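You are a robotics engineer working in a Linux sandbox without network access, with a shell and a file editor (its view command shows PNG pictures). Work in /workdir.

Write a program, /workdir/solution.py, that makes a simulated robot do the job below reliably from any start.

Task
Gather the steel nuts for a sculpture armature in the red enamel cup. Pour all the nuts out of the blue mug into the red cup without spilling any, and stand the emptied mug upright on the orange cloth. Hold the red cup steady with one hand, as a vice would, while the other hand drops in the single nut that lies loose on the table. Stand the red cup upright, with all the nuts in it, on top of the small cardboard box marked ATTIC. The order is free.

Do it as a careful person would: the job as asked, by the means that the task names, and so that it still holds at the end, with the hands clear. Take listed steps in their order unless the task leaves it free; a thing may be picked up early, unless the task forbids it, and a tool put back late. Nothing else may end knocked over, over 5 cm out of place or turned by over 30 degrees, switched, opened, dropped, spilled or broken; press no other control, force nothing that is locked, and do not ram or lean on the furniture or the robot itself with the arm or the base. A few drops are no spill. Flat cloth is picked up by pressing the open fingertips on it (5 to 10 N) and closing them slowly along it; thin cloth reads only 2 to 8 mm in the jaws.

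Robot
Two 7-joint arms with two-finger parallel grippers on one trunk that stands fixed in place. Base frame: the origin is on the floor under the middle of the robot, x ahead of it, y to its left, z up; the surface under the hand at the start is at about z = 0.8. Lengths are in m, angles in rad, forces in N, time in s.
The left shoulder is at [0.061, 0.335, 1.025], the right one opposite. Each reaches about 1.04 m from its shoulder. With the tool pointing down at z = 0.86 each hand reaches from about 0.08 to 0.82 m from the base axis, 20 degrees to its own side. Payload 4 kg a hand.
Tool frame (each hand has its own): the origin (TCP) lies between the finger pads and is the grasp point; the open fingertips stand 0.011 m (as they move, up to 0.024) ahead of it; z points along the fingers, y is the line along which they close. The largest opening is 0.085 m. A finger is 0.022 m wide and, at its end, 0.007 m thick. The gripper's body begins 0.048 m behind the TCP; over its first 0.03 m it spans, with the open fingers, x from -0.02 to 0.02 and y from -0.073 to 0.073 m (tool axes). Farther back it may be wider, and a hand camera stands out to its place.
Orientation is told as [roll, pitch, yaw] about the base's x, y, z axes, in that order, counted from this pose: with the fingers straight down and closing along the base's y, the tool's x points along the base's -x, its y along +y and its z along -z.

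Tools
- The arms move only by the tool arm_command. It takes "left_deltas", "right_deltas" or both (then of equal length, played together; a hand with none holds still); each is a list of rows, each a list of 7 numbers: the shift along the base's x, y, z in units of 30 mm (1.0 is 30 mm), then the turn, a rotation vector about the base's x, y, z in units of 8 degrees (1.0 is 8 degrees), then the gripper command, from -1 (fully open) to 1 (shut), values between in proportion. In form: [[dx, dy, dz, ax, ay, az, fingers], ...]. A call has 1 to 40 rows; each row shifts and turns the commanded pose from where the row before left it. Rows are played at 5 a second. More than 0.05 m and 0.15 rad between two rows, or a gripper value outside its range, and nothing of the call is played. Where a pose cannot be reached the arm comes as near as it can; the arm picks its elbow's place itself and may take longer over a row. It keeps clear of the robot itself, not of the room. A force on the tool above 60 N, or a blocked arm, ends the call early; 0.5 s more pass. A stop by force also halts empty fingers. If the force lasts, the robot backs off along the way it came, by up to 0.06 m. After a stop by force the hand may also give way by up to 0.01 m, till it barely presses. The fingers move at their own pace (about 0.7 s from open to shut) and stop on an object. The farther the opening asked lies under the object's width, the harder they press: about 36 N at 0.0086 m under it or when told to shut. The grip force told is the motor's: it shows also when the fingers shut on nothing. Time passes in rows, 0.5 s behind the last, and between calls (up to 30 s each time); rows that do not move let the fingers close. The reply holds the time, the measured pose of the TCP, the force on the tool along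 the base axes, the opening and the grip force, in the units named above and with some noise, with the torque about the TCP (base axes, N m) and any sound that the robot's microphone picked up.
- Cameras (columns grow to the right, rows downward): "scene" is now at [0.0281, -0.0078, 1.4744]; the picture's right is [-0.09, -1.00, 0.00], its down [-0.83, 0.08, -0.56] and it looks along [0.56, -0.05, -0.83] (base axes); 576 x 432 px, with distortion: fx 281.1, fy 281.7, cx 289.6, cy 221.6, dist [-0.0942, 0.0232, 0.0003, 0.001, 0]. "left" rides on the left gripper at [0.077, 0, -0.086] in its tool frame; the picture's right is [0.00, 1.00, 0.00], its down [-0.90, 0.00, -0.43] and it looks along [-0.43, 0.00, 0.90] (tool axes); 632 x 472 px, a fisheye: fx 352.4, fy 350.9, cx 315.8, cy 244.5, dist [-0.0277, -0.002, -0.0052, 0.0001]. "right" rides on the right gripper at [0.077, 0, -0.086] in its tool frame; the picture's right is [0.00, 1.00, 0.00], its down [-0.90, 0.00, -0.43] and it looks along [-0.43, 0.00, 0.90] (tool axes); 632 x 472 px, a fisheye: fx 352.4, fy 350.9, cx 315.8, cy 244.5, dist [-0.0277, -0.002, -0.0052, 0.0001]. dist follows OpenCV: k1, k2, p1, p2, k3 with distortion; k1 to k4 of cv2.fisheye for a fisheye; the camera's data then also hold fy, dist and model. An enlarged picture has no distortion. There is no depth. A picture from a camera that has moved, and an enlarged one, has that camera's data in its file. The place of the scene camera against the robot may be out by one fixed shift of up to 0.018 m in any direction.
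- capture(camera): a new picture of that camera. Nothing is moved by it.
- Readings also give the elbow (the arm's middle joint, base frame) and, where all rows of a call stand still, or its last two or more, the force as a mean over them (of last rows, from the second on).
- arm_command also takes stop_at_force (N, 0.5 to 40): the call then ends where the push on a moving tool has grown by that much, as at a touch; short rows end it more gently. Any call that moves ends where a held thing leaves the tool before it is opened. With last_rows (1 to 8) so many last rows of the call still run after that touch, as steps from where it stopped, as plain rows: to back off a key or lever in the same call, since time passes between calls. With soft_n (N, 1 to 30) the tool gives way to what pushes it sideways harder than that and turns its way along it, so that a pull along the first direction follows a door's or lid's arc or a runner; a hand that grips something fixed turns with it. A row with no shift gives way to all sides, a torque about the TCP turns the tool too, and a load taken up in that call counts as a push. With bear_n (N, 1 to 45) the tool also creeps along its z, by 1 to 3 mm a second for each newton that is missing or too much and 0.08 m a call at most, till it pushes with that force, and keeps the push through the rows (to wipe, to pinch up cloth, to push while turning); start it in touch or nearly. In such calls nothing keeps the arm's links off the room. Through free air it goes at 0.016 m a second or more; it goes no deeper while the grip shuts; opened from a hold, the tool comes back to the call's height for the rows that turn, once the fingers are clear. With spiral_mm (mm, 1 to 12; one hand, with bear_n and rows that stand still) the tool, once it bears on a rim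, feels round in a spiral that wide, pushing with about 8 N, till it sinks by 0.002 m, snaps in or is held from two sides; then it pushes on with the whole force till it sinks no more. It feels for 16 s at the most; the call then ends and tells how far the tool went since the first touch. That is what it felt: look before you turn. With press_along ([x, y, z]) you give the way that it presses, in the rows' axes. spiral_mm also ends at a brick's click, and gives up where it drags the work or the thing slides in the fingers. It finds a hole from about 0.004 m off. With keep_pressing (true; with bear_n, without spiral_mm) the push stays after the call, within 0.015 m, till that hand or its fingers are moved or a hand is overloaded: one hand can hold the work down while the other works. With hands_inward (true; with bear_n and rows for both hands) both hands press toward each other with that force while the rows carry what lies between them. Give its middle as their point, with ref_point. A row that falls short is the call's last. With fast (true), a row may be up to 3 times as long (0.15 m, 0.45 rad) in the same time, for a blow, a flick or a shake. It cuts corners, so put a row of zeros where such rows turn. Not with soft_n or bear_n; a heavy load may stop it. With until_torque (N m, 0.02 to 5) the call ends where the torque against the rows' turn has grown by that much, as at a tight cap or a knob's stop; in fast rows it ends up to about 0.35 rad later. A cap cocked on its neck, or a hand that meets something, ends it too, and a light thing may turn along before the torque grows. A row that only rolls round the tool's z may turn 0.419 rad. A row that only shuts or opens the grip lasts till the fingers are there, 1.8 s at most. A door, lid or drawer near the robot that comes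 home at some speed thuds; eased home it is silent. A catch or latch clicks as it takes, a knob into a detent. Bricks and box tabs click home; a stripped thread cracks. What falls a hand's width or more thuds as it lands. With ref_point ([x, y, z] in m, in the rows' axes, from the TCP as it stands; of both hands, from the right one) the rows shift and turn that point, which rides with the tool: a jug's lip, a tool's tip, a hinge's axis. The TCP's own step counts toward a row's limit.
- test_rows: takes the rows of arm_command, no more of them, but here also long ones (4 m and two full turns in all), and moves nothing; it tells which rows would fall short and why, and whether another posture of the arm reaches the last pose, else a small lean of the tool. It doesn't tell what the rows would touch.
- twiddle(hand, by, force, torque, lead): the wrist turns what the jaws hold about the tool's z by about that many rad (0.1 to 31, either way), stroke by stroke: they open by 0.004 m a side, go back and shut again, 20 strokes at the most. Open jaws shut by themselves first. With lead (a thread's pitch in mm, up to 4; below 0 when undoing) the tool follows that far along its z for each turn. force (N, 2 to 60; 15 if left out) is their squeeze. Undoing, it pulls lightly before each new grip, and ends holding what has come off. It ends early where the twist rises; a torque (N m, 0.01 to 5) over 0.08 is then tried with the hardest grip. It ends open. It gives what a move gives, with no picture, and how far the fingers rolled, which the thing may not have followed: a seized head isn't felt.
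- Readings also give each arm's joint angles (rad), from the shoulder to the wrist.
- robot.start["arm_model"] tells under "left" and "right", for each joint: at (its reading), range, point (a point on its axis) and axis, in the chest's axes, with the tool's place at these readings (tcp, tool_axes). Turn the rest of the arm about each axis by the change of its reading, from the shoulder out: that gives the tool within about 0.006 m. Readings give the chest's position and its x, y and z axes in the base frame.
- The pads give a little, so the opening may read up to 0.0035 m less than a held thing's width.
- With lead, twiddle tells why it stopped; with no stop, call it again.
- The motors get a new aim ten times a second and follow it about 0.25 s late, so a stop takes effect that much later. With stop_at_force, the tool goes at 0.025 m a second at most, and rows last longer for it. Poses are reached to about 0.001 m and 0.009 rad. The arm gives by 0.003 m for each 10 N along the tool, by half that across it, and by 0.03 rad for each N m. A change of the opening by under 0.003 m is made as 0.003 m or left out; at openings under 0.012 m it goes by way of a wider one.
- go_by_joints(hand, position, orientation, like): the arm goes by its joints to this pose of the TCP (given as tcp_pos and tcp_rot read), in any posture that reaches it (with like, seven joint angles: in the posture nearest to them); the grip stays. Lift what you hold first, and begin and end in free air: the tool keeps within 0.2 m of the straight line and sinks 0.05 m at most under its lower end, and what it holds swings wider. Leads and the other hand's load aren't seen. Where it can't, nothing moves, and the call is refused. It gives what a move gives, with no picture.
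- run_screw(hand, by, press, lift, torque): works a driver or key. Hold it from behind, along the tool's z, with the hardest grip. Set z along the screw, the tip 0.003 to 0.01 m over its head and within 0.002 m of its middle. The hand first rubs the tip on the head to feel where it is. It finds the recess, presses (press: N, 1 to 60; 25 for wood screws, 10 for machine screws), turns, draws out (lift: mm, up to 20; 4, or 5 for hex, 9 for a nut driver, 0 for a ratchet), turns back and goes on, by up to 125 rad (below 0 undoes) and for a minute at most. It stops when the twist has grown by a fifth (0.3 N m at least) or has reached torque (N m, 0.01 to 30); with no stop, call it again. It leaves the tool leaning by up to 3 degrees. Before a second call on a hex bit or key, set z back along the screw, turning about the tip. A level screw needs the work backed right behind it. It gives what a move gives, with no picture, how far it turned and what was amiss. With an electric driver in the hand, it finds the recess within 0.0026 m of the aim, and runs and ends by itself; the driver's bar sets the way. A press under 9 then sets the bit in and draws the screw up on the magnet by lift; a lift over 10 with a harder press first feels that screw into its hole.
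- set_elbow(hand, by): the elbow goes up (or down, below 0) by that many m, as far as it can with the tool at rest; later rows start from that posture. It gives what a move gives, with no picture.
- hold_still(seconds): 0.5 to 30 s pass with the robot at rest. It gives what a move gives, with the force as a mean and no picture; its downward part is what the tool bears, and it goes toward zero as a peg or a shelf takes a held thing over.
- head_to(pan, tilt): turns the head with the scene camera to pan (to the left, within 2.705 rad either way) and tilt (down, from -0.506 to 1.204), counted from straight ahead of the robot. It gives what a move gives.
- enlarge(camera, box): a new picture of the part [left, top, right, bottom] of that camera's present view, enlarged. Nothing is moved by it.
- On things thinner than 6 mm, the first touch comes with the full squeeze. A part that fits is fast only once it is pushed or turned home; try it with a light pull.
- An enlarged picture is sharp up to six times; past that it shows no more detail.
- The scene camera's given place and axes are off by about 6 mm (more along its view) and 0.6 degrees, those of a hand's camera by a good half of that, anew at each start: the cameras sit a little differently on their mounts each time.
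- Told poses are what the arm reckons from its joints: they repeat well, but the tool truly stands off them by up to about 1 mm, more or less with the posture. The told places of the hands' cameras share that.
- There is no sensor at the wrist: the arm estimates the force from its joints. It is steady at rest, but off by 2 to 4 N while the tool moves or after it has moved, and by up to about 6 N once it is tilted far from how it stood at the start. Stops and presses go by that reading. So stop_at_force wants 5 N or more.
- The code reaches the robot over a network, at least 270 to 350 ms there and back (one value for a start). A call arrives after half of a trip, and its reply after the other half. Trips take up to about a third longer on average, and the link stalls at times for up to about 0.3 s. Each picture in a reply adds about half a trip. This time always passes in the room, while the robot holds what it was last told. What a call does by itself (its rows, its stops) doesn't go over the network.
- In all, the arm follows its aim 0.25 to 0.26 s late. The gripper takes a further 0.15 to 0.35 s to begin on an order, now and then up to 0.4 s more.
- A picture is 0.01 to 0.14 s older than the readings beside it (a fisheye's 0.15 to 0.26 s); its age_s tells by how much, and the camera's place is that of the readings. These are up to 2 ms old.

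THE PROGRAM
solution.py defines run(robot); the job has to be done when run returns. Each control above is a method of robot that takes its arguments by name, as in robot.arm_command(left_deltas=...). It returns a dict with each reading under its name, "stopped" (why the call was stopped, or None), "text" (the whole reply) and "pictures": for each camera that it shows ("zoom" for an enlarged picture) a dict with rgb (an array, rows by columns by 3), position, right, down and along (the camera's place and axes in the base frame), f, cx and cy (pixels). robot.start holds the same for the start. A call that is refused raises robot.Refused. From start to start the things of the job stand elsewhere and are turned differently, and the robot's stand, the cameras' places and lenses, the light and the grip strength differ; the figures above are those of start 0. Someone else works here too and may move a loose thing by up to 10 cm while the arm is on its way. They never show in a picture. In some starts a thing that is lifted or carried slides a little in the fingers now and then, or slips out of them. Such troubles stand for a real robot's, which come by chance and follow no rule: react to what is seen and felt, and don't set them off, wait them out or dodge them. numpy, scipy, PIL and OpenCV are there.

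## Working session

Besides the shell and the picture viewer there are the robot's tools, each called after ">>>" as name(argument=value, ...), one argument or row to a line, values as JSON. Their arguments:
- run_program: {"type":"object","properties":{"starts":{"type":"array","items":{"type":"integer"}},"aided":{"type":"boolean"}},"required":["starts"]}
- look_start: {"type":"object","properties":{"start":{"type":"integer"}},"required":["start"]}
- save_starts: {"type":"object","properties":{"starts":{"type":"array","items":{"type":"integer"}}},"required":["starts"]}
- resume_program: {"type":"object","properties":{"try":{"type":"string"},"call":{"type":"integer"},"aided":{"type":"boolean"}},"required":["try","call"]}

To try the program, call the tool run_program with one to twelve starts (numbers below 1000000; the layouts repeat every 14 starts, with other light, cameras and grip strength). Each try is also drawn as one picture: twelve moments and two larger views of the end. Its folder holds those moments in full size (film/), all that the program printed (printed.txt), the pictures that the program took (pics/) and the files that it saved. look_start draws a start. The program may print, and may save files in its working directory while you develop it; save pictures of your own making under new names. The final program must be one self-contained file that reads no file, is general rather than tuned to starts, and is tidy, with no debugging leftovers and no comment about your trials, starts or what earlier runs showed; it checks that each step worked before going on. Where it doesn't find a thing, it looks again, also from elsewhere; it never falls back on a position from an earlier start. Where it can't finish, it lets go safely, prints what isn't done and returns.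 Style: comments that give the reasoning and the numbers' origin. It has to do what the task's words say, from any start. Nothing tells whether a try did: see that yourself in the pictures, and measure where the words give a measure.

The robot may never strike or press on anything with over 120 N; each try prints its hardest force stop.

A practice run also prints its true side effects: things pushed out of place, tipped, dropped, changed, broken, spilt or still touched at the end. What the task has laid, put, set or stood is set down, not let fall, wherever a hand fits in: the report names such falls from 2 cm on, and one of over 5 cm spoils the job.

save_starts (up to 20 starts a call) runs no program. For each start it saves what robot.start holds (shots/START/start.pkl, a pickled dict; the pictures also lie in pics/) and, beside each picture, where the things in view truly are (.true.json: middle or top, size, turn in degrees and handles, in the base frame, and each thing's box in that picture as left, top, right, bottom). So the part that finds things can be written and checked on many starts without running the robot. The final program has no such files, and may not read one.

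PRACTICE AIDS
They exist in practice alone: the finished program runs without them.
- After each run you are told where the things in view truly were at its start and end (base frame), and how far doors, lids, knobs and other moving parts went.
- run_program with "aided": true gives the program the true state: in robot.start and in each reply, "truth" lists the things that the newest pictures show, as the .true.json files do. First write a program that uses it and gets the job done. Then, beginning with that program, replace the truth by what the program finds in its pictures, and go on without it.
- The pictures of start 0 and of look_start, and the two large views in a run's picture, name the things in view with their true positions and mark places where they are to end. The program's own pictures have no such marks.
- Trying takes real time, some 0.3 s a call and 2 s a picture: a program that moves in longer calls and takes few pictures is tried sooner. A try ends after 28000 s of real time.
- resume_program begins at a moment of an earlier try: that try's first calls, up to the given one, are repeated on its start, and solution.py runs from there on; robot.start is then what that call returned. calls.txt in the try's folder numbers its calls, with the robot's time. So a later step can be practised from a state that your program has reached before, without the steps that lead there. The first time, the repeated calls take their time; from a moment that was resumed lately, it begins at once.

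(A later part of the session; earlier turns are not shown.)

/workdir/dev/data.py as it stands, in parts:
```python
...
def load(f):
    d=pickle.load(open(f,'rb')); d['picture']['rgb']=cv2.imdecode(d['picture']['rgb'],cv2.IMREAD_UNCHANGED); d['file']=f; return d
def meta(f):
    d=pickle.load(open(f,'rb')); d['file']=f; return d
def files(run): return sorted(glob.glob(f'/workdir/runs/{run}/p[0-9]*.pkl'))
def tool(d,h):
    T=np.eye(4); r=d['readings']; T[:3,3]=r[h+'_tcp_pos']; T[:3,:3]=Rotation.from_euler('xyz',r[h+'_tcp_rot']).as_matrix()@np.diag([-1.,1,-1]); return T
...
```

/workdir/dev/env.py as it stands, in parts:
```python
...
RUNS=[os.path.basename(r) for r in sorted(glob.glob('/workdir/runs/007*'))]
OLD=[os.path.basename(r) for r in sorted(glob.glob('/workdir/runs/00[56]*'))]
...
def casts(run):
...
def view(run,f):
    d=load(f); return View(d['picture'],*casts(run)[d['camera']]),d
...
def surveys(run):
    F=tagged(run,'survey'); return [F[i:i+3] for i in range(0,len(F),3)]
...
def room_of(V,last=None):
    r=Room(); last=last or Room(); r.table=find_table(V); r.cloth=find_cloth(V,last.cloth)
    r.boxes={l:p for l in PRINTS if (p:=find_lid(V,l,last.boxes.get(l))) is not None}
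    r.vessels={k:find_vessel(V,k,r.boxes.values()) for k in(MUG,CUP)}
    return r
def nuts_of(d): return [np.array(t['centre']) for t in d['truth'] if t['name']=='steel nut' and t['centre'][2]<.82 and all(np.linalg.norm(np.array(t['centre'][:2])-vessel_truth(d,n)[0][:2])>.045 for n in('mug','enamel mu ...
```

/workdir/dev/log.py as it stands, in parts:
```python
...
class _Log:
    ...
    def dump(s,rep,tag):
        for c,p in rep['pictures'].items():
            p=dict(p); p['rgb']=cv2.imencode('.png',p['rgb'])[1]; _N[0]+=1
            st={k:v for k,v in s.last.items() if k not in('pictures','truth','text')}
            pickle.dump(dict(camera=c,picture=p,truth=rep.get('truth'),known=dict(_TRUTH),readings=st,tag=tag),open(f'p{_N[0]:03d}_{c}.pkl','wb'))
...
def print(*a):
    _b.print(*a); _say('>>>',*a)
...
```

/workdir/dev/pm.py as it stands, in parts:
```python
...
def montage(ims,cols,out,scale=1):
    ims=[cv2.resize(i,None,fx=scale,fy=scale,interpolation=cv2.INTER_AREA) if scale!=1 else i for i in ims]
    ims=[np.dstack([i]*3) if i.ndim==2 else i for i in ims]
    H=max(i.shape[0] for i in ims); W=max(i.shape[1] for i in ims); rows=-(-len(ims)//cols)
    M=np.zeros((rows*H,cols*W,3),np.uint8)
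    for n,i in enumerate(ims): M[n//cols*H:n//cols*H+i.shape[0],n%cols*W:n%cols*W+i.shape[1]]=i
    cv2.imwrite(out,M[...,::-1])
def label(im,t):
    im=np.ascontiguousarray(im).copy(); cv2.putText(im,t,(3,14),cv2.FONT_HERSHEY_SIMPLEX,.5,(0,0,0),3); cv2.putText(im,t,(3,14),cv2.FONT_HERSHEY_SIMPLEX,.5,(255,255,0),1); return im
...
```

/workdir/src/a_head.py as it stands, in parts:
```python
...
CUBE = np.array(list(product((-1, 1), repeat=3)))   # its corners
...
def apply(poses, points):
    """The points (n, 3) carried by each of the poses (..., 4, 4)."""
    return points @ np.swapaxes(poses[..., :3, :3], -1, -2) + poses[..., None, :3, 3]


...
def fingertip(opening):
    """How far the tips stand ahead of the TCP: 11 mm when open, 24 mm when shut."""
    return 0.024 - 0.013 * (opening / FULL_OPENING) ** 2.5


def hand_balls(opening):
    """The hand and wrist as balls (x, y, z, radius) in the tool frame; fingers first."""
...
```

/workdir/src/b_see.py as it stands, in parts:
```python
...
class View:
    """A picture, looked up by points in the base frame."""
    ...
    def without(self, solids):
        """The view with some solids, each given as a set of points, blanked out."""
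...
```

```bash
cd /workdir && cat src/c_plan.py
```

```text
# ---------------------------------------------------------------- choosing grips and paths

HOVER = 1.06            # go_by_joints may sink 5 cm; from here that still clears everything
STANDOFF = 0.09         # a grip is approached along the fingers from this far
LOW, HIGH = 0.845, 0.935    # a carried vessel's base: over flat things, over the boxes
RIM_OPENING = 0.04      # jaws round the cup's 6 mm rim: 17 mm to spare on either side
RIM_GRIP = 0.011        # shut on it: the flat inner pad spans 5 mm of the wall's curve
NUT_OPENING = 0.04

# The pour: (tilt, the lip's distance short of the cup's axis, its height over the rim).
# Steel on glaze slides from about 20 degrees, so 130 leaves nothing behind. The nuts
# leave at about 0.4 m/s and fly 25 mm before they are under the rim; a lip 15 mm short
# of the axis leaves 2 cm to the cup's wall on both sides of their flight.
POUR = [(20, 0.060, 0.070), (40, 0.040, 0.058), (60, 0.026, 0.044), (80, 0.018, 0.027),
        (95, 0.016, 0.018), (112, 0.015, 0.017), (130, 0.013, 0.017)]


@dataclass
class Plan:
    score: float
    path: np.ndarray    # tool poses
    start: np.ndarray   # joint angles at the first pose
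    end: np.ndarray     # and at the last


def raised(pose, height):
    return shift(z=height) @ pose


def at_height(pose, z):
    return raised(pose, z - pose[2, 3])


def backed(pose, distance):
    return pose @ shift(z=-distance)


def rank(room, arm, paths, opening, joints=None, load=None, bonus=0.0, **ignored):
    """The workable ones of the paths as plans, best first.

    Without joints the arm may take up any posture at the first pose. load is the
    balls of what is carried; they are judged between lift-off and setting down.
    Clearance counts up to 3 cm and ease up to 0.5 rad; more of either is no better.
    """
    paths = np.array(paths)
    bonus = np.broadcast_to(bonus, len(paths))
    fine, balls = subdivided(paths), hand_balls(opening)
    gaps = room.clearance(apply(fine, balls[:, :3]), balls[:, 3], **ignored)
    kept = np.flatnonzero(gaps > 0.006)
    if load is not None and len(kept):
        aloft = apply(subdivided(paths[kept, 1:-1]), load[:, :3])
        gaps[kept] = np.minimum(gaps[kept], room.clearance(aloft, load[:, 3], **ignored))
        kept = np.flatnonzero(gaps > 0.006)
    if not len(kept):
        return []
    if joints is None:
        starts, kept = arm.postures(paths[kept, 0]).reshape(-1, 7), np.tile(kept, 2)
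    else:
        starts = np.tile(joints, (len(kept), 1))
    ends, ease, links = arm.follow(starts, fine[kept])
    gaps = np.minimum(gaps[kept], room.clearance(*forearm_balls(links)))
    scores = (np.minimum(gaps / 0.03, 1) + np.minimum(ease / 0.5, 1) + bonus[kept]
              - 0.04 * np.abs(ends - starts).sum(axis=1))
    return [Plan(scores[n], paths[kept[n]], starts[n], ends[n])
            for n in np.argsort(-scores) if gaps[n] > 0.006 and ease[n] > 0.05]


def with_sequel(plans, sequel, compared=4):
    """The plan that is best together with the best of what sequel(plan) offers after it."""
    pairs = []
    for plan in plans[:40]:
        pairs += [(plan.score + after.score, plan) for after in sequel(plan)[:1]]
        if len(pairs) == compared:
            break
    return max(pairs, key=lambda pair: pair[0])[1] if pairs else None


def approach(grip):
    near = backed(grip, STANDOFF)
    return [at_height(near, max(HOVER, near[2, 3] + 0.02)), near, grip]


def load_of(vessel, tool):
    """The vessel's balls in the tool frame; its base may sag or slide down by 1 cm."""
    balls = vessel.balls()
    balls[balls[:, 2] < 0.01, 2] -= 0.01
    return carried(balls, np.linalg.inv(tool) @ vessel.pose)


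def mug_grips(room, arm):
    """Jaws across the mug's body, from the side, the camera above so that it sees inside.

    The palm is 48 mm behind the TCP. Gripping 24 mm under the rim, with the TCP
    3 mm short of the axis, keeps it 5 mm off the rim at these dips.
    """
    axis = shift(*room.vessels[MUG].foot) @ shift(z=MUG.height - 0.024)
    paths = [approach(backed(axis @ pointing(azimuth, dip), 0.003))
             for azimuth, dip in product(AZIMUTHS, (25, 35))]
    return rank(room, arm, paths, FULL_OPENING, gripped=MUG)


def pours(room, arm, joints, tool, mug):
    """Paths from the mug, upright in the hand at tool, to the end of the pour.

    The nuts go over the rim at a lip some way aside of where the hand points. As
    the mug tips, it is also swung round the cup's axis, so that the wrist can
    stay on its own side.
    """
    cup_rim = shift(*room.vessels[CUP].foot) @ shift(z=CUP.height)
    azimuth = heading(tool[:3, 2])
    paths, bonus = [], []
    for aside, base in product((-60, -45, -30, 30, 45, 60), (LOW, HIGH)):
        if abs(wrapped(azimuth + aside - mug.handle)) < 40:
            continue
        lip = shift(*mug.foot) @ yaw(azimuth + aside) @ shift(x=MUG.radius, z=MUG.height)
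        beside = (0, 0.08, base + MUG.height - cup_rim[2, 3])
        tilting = [shift(x=-short, z=over) @ pitch(tilt) @ np.linalg.inv(lip) @ tool
                   for tilt, short, over in [beside] + POUR]
        tilting = [yaw(azimuth - heading(pose[:3, 2])) @ pose for pose in tilting]
        for first, swing in product(range(-60, 61, 15), (-30, 0, 30)):
            turns = np.linspace(first, first + swing, len(tilting))
            poses = [cup_rim @ yaw(turn) @ pose for turn, pose in zip(turns, tilting)]
            paths.append([tool, raised(tool, base - mug.foot[2])] + poses + poses[-1:])
            # What slips out of the fingers just above the table stays upright.
            bonus.append(0.4 * (base == LOW))
    return rank(room, arm, paths, 2 * MUG.radius, joints, load_of(mug, tool), bonus, carrying=MUG)


def carries(room, arm, joints, tool, vessel, goal, opening):
    """Paths that stand the vessel, upright in the hand at tool, on the point goal.

    It stays low for as much of the way as is free, and may turn as it goes.
    """
    foot = shift(*vessel.foot)
    grip = np.linalg.inv(foot) @ tool
    start, goal = vessel.foot[:2], np.asarray(goal)
    paths, bonus = [], []
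    for turn, low_share, bow in product(np.arange(-135, 136, 15), (0, 0.3, 0.6, 1), (0, -0.08, 0.08)):
        if low_share == 1 and goal[2] > LOW:
            continue
        across = np.array([start[1] - goal[1], goal[0] - start[0]])
        across *= bow / max(np.linalg.norm(across), 0.05)

        def passing(share, z):
            place = start + share * (goal[:2] - start) + across * np.sin(np.pi * share)
            return shift(*place, z) @ yaw(share * turn) @ grip

        first = max(LOW, vessel.foot[2]) if low_share else HIGH
        last = LOW if low_share == 1 else HIGH
        paths.append([tool, passing(0, first), passing(low_share / 2, first), passing(low_share, first),
                      passing(low_share, last), passing((1 + low_share) / 2, last), passing(1, last),
                      passing(1, goal[2])])
        bonus.append(0.4 * low_share - abs(bow))
    return rank(room, arm, paths, opening, joints, load_of(vessel, tool), bonus, carrying=vessel.kind)


def rim_grips(room, arm, dips):
    """One finger inside the cup and one outside, the camera below and out of the way.

    The hand leans along the rim, so the pads lie flat on the wall. The TCP is
    4 mm under the rim: the tips reach 2 cm down and the knuckles stay above it.
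    """
    cup = room.vessels[CUP]
    paths = [approach(shift(*cup.foot) @ yaw(azimuth) @ shift(-0.003, side * (CUP.radius - RIM_GRIP / 2), CUP.height - 0.004)
                      @ pointing(0, dip, camera_above=False))
             for azimuth, side, dip in product(AZIMUTHS, (1, -1), dips)]
    return rank(room, arm, paths, RIM_OPENING, gripped=CUP)


def nut_grips(room, arm, nut):
    """Jaws round the nut, the tips 2 mm over the table; it turns its flats to them by itself.

    A hand that leans reaches farther, but holds the nut with a corner of its pads.
    """
    paths, bonus = [], []
    for azimuth, lean in product(AZIMUTHS[::2], (0, 15, -15, 28, -28)):
        corner = 0.011 * abs(np.sin(np.radians(lean)))
        tips = shift(*nut) @ shift(z=0.002 + corner) @ pointing(azimuth, 90 - lean)
        paths.append(approach(backed(tips, fingertip(NUT_FLATS) - corner / 2)))
        bonus.append(-abs(lean) / 50)
    return rank(room, arm, paths, NUT_OPENING, bonus=bonus, table=False)


def drops(room, arm, joints, tool, hold):
    """Paths from the lifted nut into the cup that the other hand holds at the pose hold.

    The hands lean apart like a V, and the nut goes into the half of the mouth that
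    the holding hand leaves free, up to 25 mm deep: there the knuckles are about to
    meet the rim. The fourth pose is where to wait until the cup is held. Up to there
    the nut stays low if the way is free, so that it would not bounce far if it fell.
    """
    free_side = shift(*room.vessels[CUP].foot) @ yaw(heading(hold[:3, 2]))
    holder, balls = carried(hand_balls(RIM_GRIP), hold), hand_balls(NUT_FLATS + 0.012)
    paths, bonus = [], []
    for swing, (lean, depth), spin in product((-50, -25, 0, 25, 50), ((22, 0.025), (30, 0.020), (38, 0.015)),
                                              range(0, 360, 30)):
        tips = free_side @ shift(x=0.004, z=CUP.height - depth) @ pointing(180 + swing, 90 - lean) @ yaw(spin)
        inside = backed(tips, fingertip(NUT_FLATS))
        over = backed(inside, 0.07)
        beside = shift(*(free_side @ yaw(swing))[:3, 0] * 0.10) @ over
        gap = (ball_distance(holder, apply(np.array([beside, over, inside]), balls[:, :3])) - balls[:, 3]).min()
        if gap < 0.008:
            continue
        for low_share in (0, 0.5, 1):
            rising = blend(tool, at_height(beside, tool[2, 3]), low_share)
            waiting = rising if low_share == 1 else beside
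            paths.append([tool, rising, at_height(rising, waiting[2, 3]), waiting, beside, over, inside])
            bonus.append(min(gap / 0.025, 1) + 0.4 * low_share)
    return rank(room, arm, paths, NUT_FLATS, joints, bonus=bonus, gripped=CUP) if paths else []
```

```bash
cd /workdir && cat src/d_job.py
```

```text
# ---------------------------------------------------------------- driving the robot

FAST = (0.045, 0.14)      # shift (m) and turn (rad) per row: just under the limits of a row
STEADY = (0.020, 0.10)    # with a load
SLOW = (0.008, 0.06)      # next to things, and while the nuts slide
DOWNWARD = np.diag([-1.0, 1.0, -1.0])    # the tool's axes when roll, pitch and yaw are 0
# Where an idle hand waits: out of the other's way, its camera facing the table's middle.
PARKED = {"left": shift(0.45, 0.42, 1.12) @ pointing(-75, 32),
          "right": shift(0.45, -0.42, 1.12) @ pointing(75, 32)}
# Where a hand goes to look straight down on what is hidden from there.
LOOKOUTS = [("right", shift(0.38, -0.08, 1.12) @ pointing(20, 65)),
            ("left", shift(0.62, 0.10, 1.12) @ pointing(-30, 65))]


def other(hand):
    return HANDS[1 - HANDS.index(hand)]


class Body:
    """The robot's hands and cameras, in terms of poses and openings."""

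    def __init__(self, robot):
        self.robot, self.readings = robot, robot.start
        chest = np.array(robot.start["chest position"])
        self.arms = {hand: Arm(robot.start["arm_model"][hand], chest) for hand in HANDS}
        self.asked = dict.fromkeys(HANDS, FULL_OPENING)

    def tool(self, hand):
        pose = shift(*self.readings[hand + "_tcp_pos"])
        pose[:3, :3] = Rotation.from_euler("xyz", self.readings[hand + "_tcp_rot"]).as_matrix() @ DOWNWARD
        return pose

    def joints(self, hand):
        return np.array(self.readings[hand + "_joint angles"])

    def opening(self, hand):
        return self.readings[hand + "_finger_gap"]

    def rows(self, hand, poses, pace):
        rows, last = [], self.tool(hand)
        fingers = 1 - 2 * self.asked[hand] / FULL_OPENING
        for pose in poses:
            step, turn = pose[:3, 3] - last[:3, 3], turn_between(last, pose)
            count = int(1 + max(np.linalg.norm(step) / pace[0], np.linalg.norm(turn) / pace[1]))
            rows += [np.r_[step / 0.03 / count, np.degrees(turn) / 8 / count, fingers].tolist()] * count
            last = pose
        return rows

    def can_follow(self, hand, poses):
        """Ask the robot itself; a test takes long rows, so a whole path fits in one."""
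        rows = self.rows(hand, poses, (0.3, 1.0))
        return "every row is in reach" in self.robot.test_rows(**{hand + "_deltas": rows})["text"]

    def try_move(self, hand, poses, pace, **options):
        """Go through the poses; gives why the robot stopped early, or None."""
        rows = self.rows(hand, poses, pace)
        for first in range(0, len(rows), 40):
            self.readings = self.robot.arm_command(**{hand + "_deltas": rows[first:first + 40]}, **options)
            if self.readings["stopped"]:
                return self.readings["stopped"]
        if np.linalg.norm(self.tool(hand)[:3, 3] - poses[-1][:3, 3]) > 0.008:
            return "it fell short"
        return None

    def move(self, hand, poses, pace, **options):
        why = self.try_move(hand, poses, pace, **options)
        if why:
            raise Setback(f"the {hand} hand did not get there: {why}")

    def set_jaws(self, hand, opening):
        if opening != self.asked[hand]:
            self.asked[hand] = opening
            row = [0.0] * 6 + [1 - 2 * opening / FULL_OPENING]
            self.readings = self.robot.arm_command(**{hand + "_deltas": [row]})

    def wait(self, seconds):
        self.readings = self.robot.hold_still(seconds=seconds)

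    def travel(self, hand, pose, like):
        """A long way through free air, into the posture like."""
        angles = Rotation.from_matrix(pose[:3, :3] @ DOWNWARD).as_euler("xyz")
        try:
            self.readings = self.robot.go_by_joints(hand=hand, position=pose[:3, 3].tolist(),
                                                    orientation=angles.tolist(), like=like.tolist())
        except self.robot.Refused as why:
            raise Setback(f"the {hand} arm found no way: {why}")
        if self.readings["stopped"]:
            raise Setback(f"the {hand} arm was stopped: {self.readings['stopped']}")

    def withdraw(self, hand):
        """Draw the fingers back along themselves, then rise into free air."""
        if self.tool(hand)[2, 3] < HOVER - 0.02:
            self.try_move(hand, [backed(self.tool(hand), 0.05)], STEADY)
            self.try_move(hand, [at_height(self.tool(hand), max(HOVER, self.tool(hand)[2, 3] + 0.08))], FAST)

    def go_to(self, hand, pose):
        """To a pose in free air, with the wrist flipped whichever way is nearer."""
        if np.abs(self.tool(hand) - pose).max() > 0.03:
            self.withdraw(hand)
            postures = self.arms[hand].postures(pose[None])[:, 0]
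            self.travel(hand, pose, min(postures, key=lambda q: np.abs(q - self.joints(hand)).max()))

    def park(self, hand):
        self.go_to(hand, PARKED[hand])

    def look(self, *cameras):
        return [self.robot.capture(camera=camera)["pictures"][camera] for camera in cameras]


# ---------------------------------------------------------------- the job

MOVED = 0.02    # a thing this far from where it was planned for needs a new plan
EMPTY = 0.003   # jaws that read less than this hold nothing


@dataclass
class Load:
    """What a hand carries."""
    hand: str
    kind: Kind          # None for a nut
    home: np.ndarray    # the tool's pose where it was taken
    grip: np.ndarray    # its own pose in the tool frame


class Job:
    def __init__(self, robot):
        self.body, self.room = Body(robot), Room()
        self.load = None
        self.poured = False
        self.nuts_added = 0

    def survey(self):
        for hand in HANDS:
            self.body.park(hand)
        pictures = self.body.look("scene", *HANDS)
        room = self.room
        room.vessels = {kind: find_vessel(pictures, kind) for kind in (MUG, CUP)}
        room.boxes = find_boxes(pictures)
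        room.cloth = find_cloth(pictures)
        room.nuts = find_nuts(pictures)
        room.clutter = find_clutter(pictures)

    def choose(self, hands, planner, what):
        """The first of the hands for which planner(arm) has a plan, and that plan."""
        for hand in hands:
            plan = planner(self.body.arms[hand])
            if plan:
                return hand, plan
        raise Setback(f"no way to {what}")

    def confirmed(self, hand, plans, what):
        """The best of the plans that the robot says it can follow."""
        for plan in plans[:6]:
            if self.body.can_follow(hand, plan.path[1:]):
                return plan
        raise Setback(f"no way to {what}")

    def reach(self, hand, plan, opening, place, locate, name):
        """Bring the open jaws round the thing at place, looking again at each stage."""
        body, planned = self.body, plan.path[-1]
        body.set_jaws(hand, opening)
        body.travel(hand, plan.path[0], plan.start)

        def corrected():
            seen = locate(body.look(hand))
            if seen is None or np.linalg.norm(seen - place) > MOVED:
                raise Setback(f"the {name} is not where it was")
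            return shift(*(seen - place)) @ planned

        body.move(hand, [backed(corrected(), STANDOFF)], FAST)
        body.move(hand, [backed(corrected(), 0.045)], STEADY)
        grip = corrected()
        body.move(hand, [backed(grip, 0.04), grip], SLOW, stop_at_force=12)
        corrected()

    def clamp(self, hand, plan, kind):
        opening, least, most = (FULL_OPENING, 0.073, 0.082) if kind is MUG else (RIM_OPENING, EMPTY, 0.016)

        def locate(pictures):
            seen = find_vessel(pictures, kind)
            if seen:
                self.room.vessels[kind] = seen
                return seen.foot

        self.reach(hand, plan, opening, self.room.vessels[kind].foot, locate, kind.name)
        self.body.set_jaws(hand, 0)
        if not least < self.body.opening(hand) < most:
            raise Setback(f"the jaws missed the {kind.name}")
        locate(self.body.look(hand))

    def take(self, hand, plan, kind):
        self.clamp(hand, plan, kind)
        tool = self.body.tool(hand)
        self.load = Load(hand, kind, tool, np.linalg.inv(tool) @ self.room.vessels[kind].pose)

    def in_hand(self):
        pose = self.body.tool(self.load.hand) @ self.load.grip
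        return Vessel(self.load.kind, pose[:3, 3], heading(pose[:3, 0]))

    def let_go(self, hand):
        """Open by 15 mm a side, which is free of anything, and leave."""
        body = self.body
        if body.asked[hand] == 0:
            body.set_jaws(hand, min(body.opening(hand) + 0.03, FULL_OPENING))
        body.withdraw(hand)

    def stand(self, locate, name):
        """Carry the held vessel to the point that locate finds, set it down and let go."""
        body, hand, kind = self.body, self.load.hand, self.load.kind
        goal = locate()
        plan = self.confirmed(hand, carries(self.room, body.arms[hand], body.joints(hand), body.tool(hand),
                                            self.in_hand(), goal, body.opening(hand)),
                              f"carry the {kind.name} to the {name}")
        body.move(hand, plan.path[1:4], STEADY)
        locate()
        body.move(hand, plan.path[4:-1], STEADY)
        if np.linalg.norm(locate() - goal) > MOVED:
            raise Setback(f"the {name} is not where it was")
        self.set_down(goal[2])

    def set_down(self, level):
        body, hand = self.body, self.load.hand
        for _ in range(3):
            before = body.tool(hand)
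            body.try_move(hand, [raised(before, level - self.in_hand().foot[2] - 0.012)], SLOW, stop_at_force=7)
            if self.in_hand().foot[2] < level + 0.005 or before[2, 3] - body.tool(hand)[2, 3] < 0.003:
                break
        body.look(hand)
        self.load = None
        self.let_go(hand)

    def take_mug(self):
        room = self.room

        def planner(arm):
            mug = room.vessels[MUG]
            if self.poured:
                return with_sequel(mug_grips(room, arm), lambda grip: carries(
                    room, arm, grip.end, grip.path[-1], mug, room.cloth, 2 * MUG.radius))
            return with_sequel(mug_grips(room, arm), lambda grip: pours(room, arm, grip.end, grip.path[-1], mug))

        self.take(*self.choose(("right", "left"), planner, "take the mug"), MUG)

    def pour(self):
        body, room, hand = self.body, self.room, self.load.hand
        room.vessels[CUP] = find_vessel(body.look("scene", other(hand)), CUP)
        plan = self.confirmed(hand, pours(room, body.arms[hand], body.joints(hand), body.tool(hand),
                                          self.in_hand()), "pour the mug")
        place, path = room.vessels[CUP].foot, plan.path[2:-1]
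        body.move(hand, plan.path[1:3], STEADY)
        for first, last, pace in ((1, 4, STEADY), (4, len(path), SLOW)):
            cup = room.vessels[CUP] = find_vessel(body.look(hand, other(hand)), CUP)
            if np.linalg.norm(cup.foot - place) > MOVED:
                body.move(hand, path[first - 1::-1], STEADY)
                raise Setback("the cup is not where it was")
            body.move(hand, shift(*(cup.foot - place)) @ path[first:last], pace)
        body.wait(0.8)
        body.look(hand)
        self.poured = True
        body.move(hand, shift(*(cup.foot - place)) @ path[-2::-1], STEADY)

    def take_nut(self):
        body, room = self.body, self.room
        nut = room.nuts[0]
        hand, plan = self.choose(("right", "left"), lambda arm: next(iter(nut_grips(room, arm, nut)), None),
                                 "pick up the nut")

        def locate(pictures):
            return min(find_nuts(pictures), default=None, key=lambda place: np.linalg.norm(place - nut))

        self.reach(hand, plan, NUT_OPENING, nut, locate, "nut")
        body.set_jaws(hand, 0)
        if not 0.005 < body.opening(hand) < 0.025:
            raise Setback("the jaws missed the nut")
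        tool = body.tool(hand)
        self.load = Load(hand, None, tool, np.linalg.inv(tool) @ shift(*nut))
        body.move(hand, [backed(tool, 0.04)], STEADY)

    def drop_in(self):
        body, room, hand = self.body, self.room, self.load.hand
        holder = other(hand)
        body.park(holder)
        room.vessels[CUP] = find_vessel(body.look("scene", *HANDS), CUP)

        def ways_in(hold):
            return drops(room, body.arms[hand], body.joints(hand), body.tool(hand), hold.path[-1])

        hold = with_sequel(rim_grips(room, body.arms[holder], (45,)), ways_in, 8)
        if hold is None:
            raise Setback("no way to hold the cup")
        plan, place = self.confirmed(hand, ways_in(hold), "bring the nut to the cup"), room.vessels[CUP].foot
        body.move(hand, plan.path[1:4], STEADY)
        self.clamp(holder, hold, CUP)
        beside, over, inside = shift(*(room.vessels[CUP].foot - place)) @ plan.path[4:]
        body.move(hand, [beside, over], STEADY)
        body.look(hand)
        body.move(hand, [inside], SLOW, stop_at_force=12)
        body.look(hand, holder, "scene")
        body.set_jaws(hand, body.opening(hand) + 0.012)
        self.load = None
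        self.nuts_added += 1
        body.wait(0.8)
        body.move(hand, [over], STEADY)
        body.look(hand)
        body.move(hand, [beside], STEADY)
        self.let_go(holder)

    def take_cup(self):
        room = self.room
        lid = room.boxes["ATTIC"][:3, 3]

        def planner(arm):
            return with_sequel(rim_grips(room, arm, (60, 50)), lambda grip: carries(
                room, arm, grip.end, grip.path[-1], room.vessels[CUP], lid, RIM_GRIP))

        self.take(*self.choose(("left", "right"), planner, "take the cup"), CUP)

    def locate_lid(self):
        self.room.boxes = find_boxes(self.body.look("scene", *HANDS))
        return self.room.boxes["ATTIC"][:3, 3]

    def advance(self):
        """Do the next thing that is missing; False when nothing is."""
        room, load = self.room, self.load
        if load and load.kind is MUG and not self.poured:
            self.pour()
        elif load and load.kind is MUG:
            self.stand(lambda: find_cloth(self.body.look("scene", *HANDS)), "cloth")
        elif load and load.kind is CUP:
            self.stand(self.locate_lid, "box")
        elif load:
            self.drop_in()
        else:
            self.survey()
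            if not self.poured or np.linalg.norm(room.vessels[MUG].foot - room.cloth) > 0.045:
                self.take_mug()
            elif room.nuts:
                self.take_nut()
            elif np.linalg.norm(room.vessels[CUP].foot - room.boxes["ATTIC"][:3, 3]) > 0.04:
                self.take_cup()
            else:
                return False
        return True

    def recover(self):
        self.body.wait(1)
        self.body.look("scene", *HANDS)
        if self.load and self.body.opening(self.load.hand) < EMPTY:
            self.load = None
        for hand in HANDS:
            if not (self.load and self.load.hand == hand):
                self.let_go(hand)


def run(robot):
    job, setbacks = Job(robot), 0
    for hand in HANDS: job.body.park(hand)
    for hand, pose in LOOKOUTS:
        job.body.go_to(hand, pose); job.body.look(hand); job.body.park(hand)
    for _ in range(16):
        try:
            if not job.advance():
                print("DONE")
                return
        except Setback as why:
            print("Setback:", why)
            setbacks += 1
            if setbacks > 4:
                return
            job.recover()
```

```bash
cd /workdir && cat dev/env.py dev/data.py dev/log.py dev/t30.py dev/pm.py dev/show.sh; ls runs; ls runs/007* | head -30
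```

```text
import sys,time; sys.path.insert(0,'/workdir/dev')
from data import *; from pm import montage,label
exec(open('/workdir/src/a_head.py').read()); exec(open('/workdir/src/b_see.py').read())
RUNS=[os.path.basename(r) for r in sorted(glob.glob('/workdir/runs/007*'))]
OLD=[os.path.basename(r) for r in sorted(glob.glob('/workdir/runs/00[56]*'))]
_C={}
def casts(run):
    if run not in _C:
        c={}
        for f in files(run):
            d=meta(f)
            if d['tag'].startswith('survey') and d['camera'] not in c: 
                d=load(f); v=View(d['picture']); h=d['camera']
                c[h]=(v.wood()[:2]-WOOD,(0,0,0) if h=='scene' else mount_error(v,tool(d,h)))
            if len(c)==3: break
        _C[run]=c
    return _C[run]
def view(run,f):
    d=load(f); return View(d['picture'],*casts(run)[d['camera']]),d
def tagged(run,start): return [f for f in files(run) if meta(f)['tag'].startswith(start)]
def surveys(run):
    F=tagged(run,'survey'); return [F[i:i+3] for i in range(0,len(F),3)]
def pose_of(t,z): return shift(*t['centre'][:2],z)@yaw(t.get('yaw',0))

def room_of(V,last=None):
    r=Room(); last=last or Room(); r.table=find_table(V); r.cloth=find_cloth(V,last.cloth)
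    r.boxes={l:p for l in PRINTS if (p:=find_lid(V,l,last.boxes.get(l))) is not None}
    r.vessels={k:find_vessel(V,k,r.boxes.values()) for k in(MUG,CUP)}
    return r
def nuts_of(d): return [np.array(t['centre']) for t in d['truth'] if t['name']=='steel nut' and t['centre'][2]<.82 and all(np.linalg.norm(np.array(t['centre'][:2])-vessel_truth(d,n)[0][:2])>.045 for n in('mug','enamel mug'))]
import pickle,glob,cv2,numpy as np,os
from scipy.spatial.transform import Rotation
def load(f):
    d=pickle.load(open(f,'rb')); d['picture']['rgb']=cv2.imdecode(d['picture']['rgb'],cv2.IMREAD_UNCHANGED); d['file']=f; return d
def meta(f):
    d=pickle.load(open(f,'rb')); d['file']=f; return d
def files(run): return sorted(glob.glob(f'/workdir/runs/{run}/p[0-9]*.pkl'))
def tool(d,h):
    T=np.eye(4); r=d['readings']; T[:3,3]=r[h+'_tcp_pos']; T[:3,:3]=Rotation.from_euler('xyz',r[h+'_tcp_rot']).as_matrix()@np.diag([-1.,1,-1]); return T
def vessel_truth(d,name):
    t=d['known'][name]; y=np.radians(t['yaw']); o=.019 if name=='mug' else .016
    return np.r_[np.array(t['centre'][:2])-o*np.array([np.cos(y),np.sin(y)]),t['foot_top_z'][0]],t['yaw'],t.get('tilt',0)

# ======== development only: logging wrapper
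import pickle, time as _time, sys as _sys
_LOGF=[None]
def _say(*a):
    if _LOGF[0] is None: _LOGF[0]=open('log.txt','w')
    _LOGF[0].write(' '.join(map(str,a))+'\n'); _LOGF[0].flush()
_TRUTH={}; _N=[0]; _NUTS=[]
class _Log:
    def __init__(s,robot):
        s.r=robot; s.start=robot.start; s.Refused=robot.Refused; s.last=robot.start; s.note(robot.start); s.dump(robot.start,'start')
    def note(s,rep):
        T=rep.get('truth') or []
        for t in T:
            n=t['name']
            if n=='stored box': n='CELLAR' if t['centre'][1]>.33 and abs(t['yaw']+90)<1 else 'ATTIC'
            if n=='steel nut': continue
            if n in _TRUTH and n not in('mug','enamel mug','stuffed envelope') and np.linalg.norm(np.subtract(t['centre'],_TRUTH[n]['centre']))>.004: _say('   SHIFTED',n,_TRUTH[n]['centre'],t['centre'])
            _TRUTH[n]=t
        if rep.get('pictures'): _NUTS.append([t for t in T if t['name']=='steel nut'])
    def dump(s,rep,tag):
        for c,p in rep['pictures'].items():
            p=dict(p); p['rgb']=cv2.imencode('.png',p['rgb'])[1]; _N[0]+=1
            st={k:v for k,v in s.last.items() if k not in('pictures','truth','text')}
            pickle.dump(dict(camera=c,picture=p,truth=rep.get('truth'),known=dict(_TRUTH),readings=st,tag=tag),open(f'p{_N[0]:03d}_{c}.pkl','wb'))
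    def __getattr__(s,name):
        f=getattr(s.r,name)
        def g(**kw):
            f0=_sys._getframe(1); tag=[]
            while f0 and f0.f_code.co_name!='run': tag.append(f0.f_code.co_name); f0=f0.f_back
            tag='<'.join(t for t in tag if t[0]!='<' and t not in('try_move','look'))
            try: rep=f(**kw)
            except s.Refused as e: _say('   REFUSED',name,tag,e); raise
            s.note(rep)
            if 'time' in rep:
                s.last=rep; h=kw.get('hand') or ('left' if 'left_deltas' in kw else 'right')
                extra=[l for l in rep['text'].split('\n') if not l.startswith(('left_','right_','time','chest','head','left joints','right joints'))]
                _say(f"  {rep['time']:6.1f} {h[0]} {tag[:44]:44s}",rep[h+'_tcp_pos'],'F',rep[h+'_wrist_force'],'gap',rep[h+'_finger_gap'],'q',np.round(rep[h+'_joint angles'],2).tolist(),*[e[:150] for e in extra])
            elif name=='test_rows':
                if 'every row is in reach' not in rep['text']: _say('   TEST',rep['text'][:300])
            if rep.get('pictures'):
                s.dump(rep,tag)
                if rep.get('truth') and VERBOSE: _say(f'     p{_N[0]}',list(rep['pictures'])[0],' '.join(f"{t['name'][:6]}{t['centre']}{'t%d'%t['tilt'] if t.get('tilt') else ''}" for t in rep['truth'] if t['name'] in('mug','enamel mug','steel nut')))
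            return rep
        return g
VERBOSE=True
import builtins as _b
def print(*a):
    _b.print(*a); _say('>>>',*a)
_run=run
def run(robot):
    _run(_Log(robot))
exec(open('/workdir/dev/env.py').read())
G=Grid((0.10, -0.76), (1.10, 0.76), 0.002); ims=[]
for run in (RUNS+OLD)[int(sys.argv[1])::2]:
    room=None; out=[]; prev=None
    try: S=surveys(run); casts(run)
    except Exception as e: print(run,e); continue
    FF=files(run)
    for f in FF:
        F=[s for s in S if s[0]==f]; tag=meta(f)['tag']; k=k+1 if tag==prev else 0; prev=tag
        if F:
            F=F[0]; V=[view(run,f)[0] for f in F]; room=room_of(V,room); g=G
            if not all(room.vessels.values()) or room.cloth is None or 'ATTIC' not in room.boxes: out.append('MISSING'); room=None; continue
        elif tag.startswith('corrected<reach<take_nut') and k<3 and room and nuts_of(meta(f)):
            F=[f]; V=[view(run,f)[0]]; g=Grid.around(nuts_of(meta(f))[0],.05,.001)
        else: continue
        N=[n for f in F for n in nuts_of(meta(f))]; found=find_nuts(V,room,g); s='S' if g is G else 'r'
        if N and not any(np.linalg.norm(p[:2]-N[0][:2])<.015 for p,q in found): s+=' MISS'; found.append((N[0],-1))
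        for p,q in found:
            e=np.linalg.norm(p[:2]-N[0][:2]) if N else 1
            s+=f' {q:.2f}/{e*1000:.0f}' if e<.015 else f' F{q:.2f}'
            if (e>=.015 and g is G) or q<.22 and e<.015:
                for v in V[-2:]: ims.append(label(cv2.remap(v.lens['rgb'],v.pixels(Grid.around(p,.05,.001).points(.809)).astype(np.float32),None,cv2.INTER_LINEAR),f'{run[9:]} {q:.2f}'))
        out.append(s)
    print(run[4:],' | '.join(out))
if ims: montage(ims[:120],12,f'/workdir/dev/m{sys.argv[1]}.png')
import sys; sys.path.insert(0,'/workdir/dev')
from data import *
def montage(ims,cols,out,scale=1):
    ims=[cv2.resize(i,None,fx=scale,fy=scale,interpolation=cv2.INTER_AREA) if scale!=1 else i for i in ims]
    ims=[np.dstack([i]*3) if i.ndim==2 else i for i in ims]
    H=max(i.shape[0] for i in ims); W=max(i.shape[1] for i in ims); rows=-(-len(ims)//cols)
    M=np.zeros((rows*H,cols*W,3),np.uint8)
    for n,i in enumerate(ims): M[n//cols*H:n//cols*H+i.shape[0],n%cols*W:n%cols*W+i.shape[1]]=i
    cv2.imwrite(out,M[...,::-1])
def label(im,t):
    im=np.ascontiguousarray(im).copy(); cv2.putText(im,t,(3,14),cv2.FONT_HERSHEY_SIMPLEX,.5,(0,0,0),3); cv2.putText(im,t,(3,14),cv2.FONT_HERSHEY_SIMPLEX,.5,(255,255,0),1); return im
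if __name__=='__main__':
    cols,scale=int(sys.argv[1]),float(sys.argv[2]); ims=[]
    for a in sys.argv[3:]:
        run,ns=a.split(':'); F=files(run)
        for n in ns.split(','):
            d=load(F[int(n)-1]); ims.append(label(d['picture']['rgb'],f"{run} p{n} {d['tag'][:20]}"))
    montage(ims,cols,'/workdir/dev/m.png',scale)
#!/bin/bash
sed -e 's/<advance//' -e 's/  */ /g' -e 's/ q \[[^]]*\]//' -e 's/the commanded pose.*//' $1/log.txt | cut -c1-${2:-210}
002_start0
003_start0
004_start0
005_start1
005_start2
005_start3
006_start10
006_start11
006_start12
006_start13
006_start4
006_start5
006_start6
006_start7
006_start8
006_start9
007_start14
007_start15
007_start16
007_start17
007_start18
007_start19
007_start21
007_start22
007_start24
007_start25
007_start26
007_start27
runs/007_start14:
calls.txt
film
film.png
log.txt
p001_scene.pkl
p002_right.pkl
p003_left.pkl
p004_right.pkl
p005_left.pkl
p006_scene.pkl
p007_left.pkl
p008_right.pkl
p009_right.pkl
p010_right.pkl
p011_right.pkl
p012_right.pkl
p013_right.pkl
p014_scene.pkl
p015_left.pkl
p016_right.pkl
p017_left.pkl
p018_right.pkl
p019_left.pkl
p020_right.pkl
p021_scene.pkl
p022_left.pkl
p023_right.pkl
p024_scene.pkl
p025_left.pkl
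```

```bash
cd /workdir && export OMP_NUM_THREADS=1 && cat > dev/t31.py <<'EOF'
exec(open('/workdir/dev/env.py').read())
out=[]
for run in (RUNS+OLD)[int(sys.argv[1])::2]:
    room=None; prev=None
    try: S=surveys(run); casts(run)
    except Exception as e: print(run,e); continue
    for f in files(run):
        F=[s for s in S if s[0]==f]; tag=meta(f)['tag']; k=k+1 if tag==prev else 0; prev=tag
        if F:
            F=F[0]; V=[view(run,f)[0] for f in F]; room=room_of(V,room); kind='S'
            if not all(room.vessels.values()) or room.cloth is None or 'ATTIC' not in room.boxes: print(run,'MISSING'); room=None; continue
        elif tag.startswith('corrected<reach<take_nut') and k<3 and room and nuts_of(meta(f)):
            F=[f]; kind='r%d'%k
        else: continue
        N=[n for f in F for n in nuts_of(meta(f))]
        out.append(dict(run=run,files=F,kind=kind,nuts=N,casts=casts(run),table=room.table,cloth=room.cloth,boxes=dict(room.boxes),vessels={k.name:(v.foot,v.handle) for k,v in room.vessels.items()}))
pickle.dump(out,open(f'/workdir/dev/cache{sys.argv[1]}.pkl','wb'))
EOF
(python3 dev/t31.py 0 & python3 dev/t31.py 1; wait) 2>&1 | tail; ls -la dev/cache*
```

```text
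-rw-r--r-- 1 agent agent 68601 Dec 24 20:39 dev/cache0.pkl
-rw-r--r-- 1 agent agent 66580 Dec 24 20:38 dev/cache1.pkl
```

```bash
cd /workdir && export OMP_NUM_THREADS=1 && cat > dev/t32.py <<'EOF'
exec(open('/workdir/dev/env.py').read())
def hand_solids(tool, opening):
    balls = hand_balls(opening)
    cubes = balls[:, None, :3] + 1.2 * CUBE * balls[:, None, 3:]
    return [apply(tool, cubes[part].reshape(-1, 3)) for part in ([0, 2], [1, 3], [2, 4], [3, 5], [4, 6], [5, 7], [6, 7, 10])]
C=pickle.load(open('/workdir/dev/cache0.pkl','rb')); ims=[]
for c in C[:9]:
    f=c['files'][-1]; d=load(f); h=d['camera']; v=View(d['picture'],*c['casts'][h])
    w=v.without(hand_solids(tool(d,h),d['readings'][h+'_finger_gap']))
    im=d['picture']['rgb'].copy(); m=np.isnan(w.image[...,0]); im[m]=im[m]*.6+[100,0,100]
    ims.append(label(im,c['kind']))
montage(ims,3,'/workdir/dev/m.png',.7)
EOF
python3 dev/t32.py
```

```text
(no output)
```

View /workdir/dev/m.png

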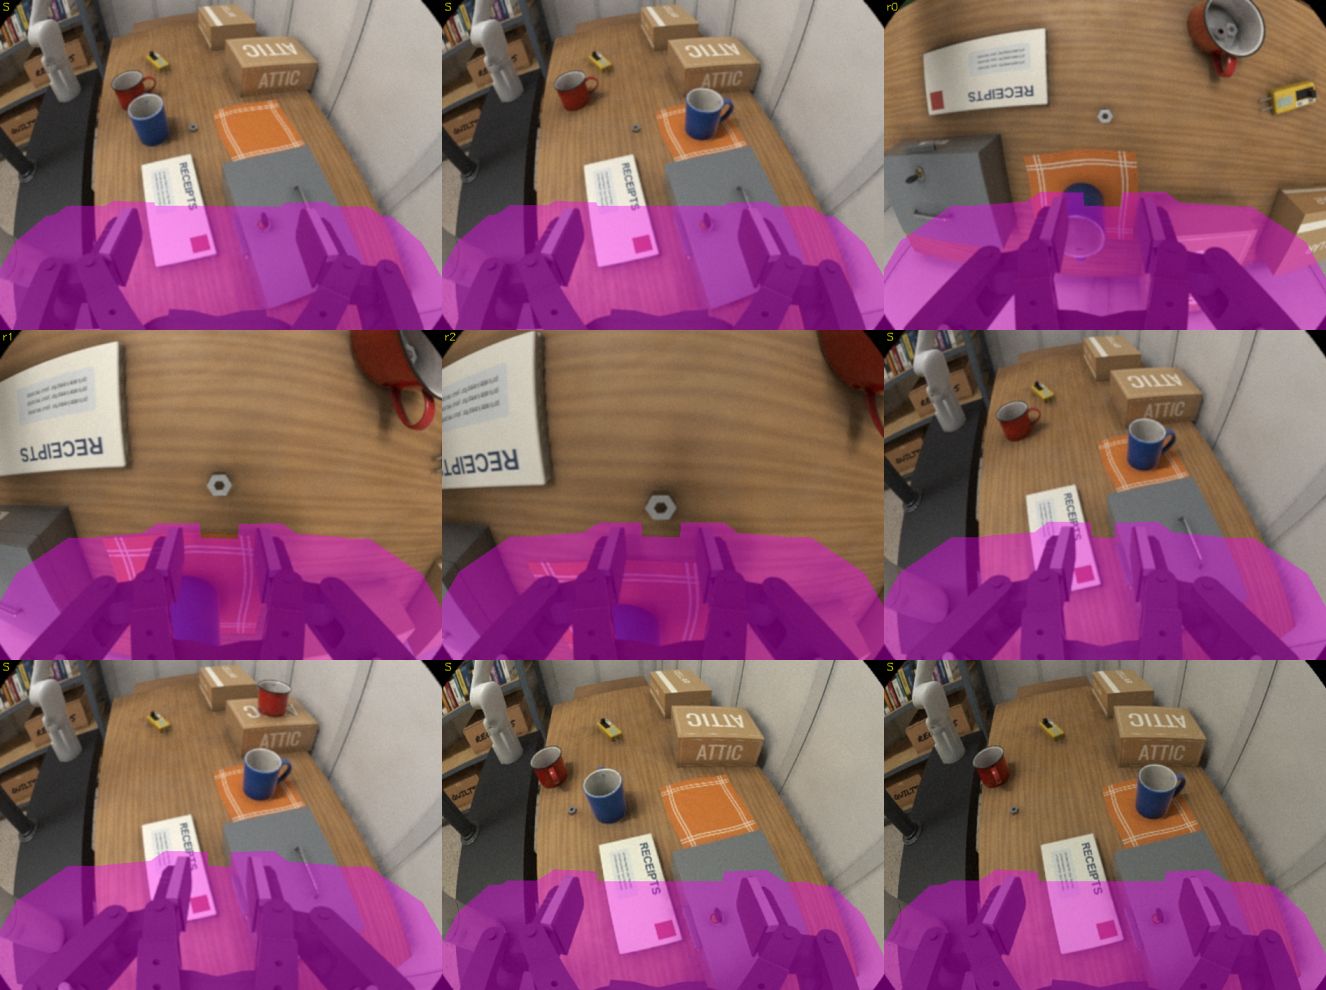

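```bash
cd /workdir && export OMP_NUM_THREADS=1 && python3 - <<'EOF'
s=open('dev/t32.py').read()
a=s.index('def hand_solids'); b=s.index('C=pickle')
s=s[:a]+'''def hand_solids(tool, opening):
    half, tip = opening / 2, fingertip(opening)
    def section(y0, y1, z, w):
        return [(x, y, z) for x in (-w, w) for y in (y0, y1)]
    cuts=[section(half-.003, half+.011, tip+.003,.014), section(half-.003, half+.016, tip-.035,.014), section(half-.012, half+.036, tip-.046,.021), section(0, .08, -.07,.026)]
    return [apply(tool, np.array(a+b)*[1,side,1]) for a,b in zip(cuts,cuts[1:]) for side in (1,-1)]+[apply(tool,CUBE*[.04,.045,.005]+[0,0,-.062])]
'''+s[b:]
open('dev/t32.py','w').write(s)
EOF
python3 dev/t32.py
```

```text
(no output)
```

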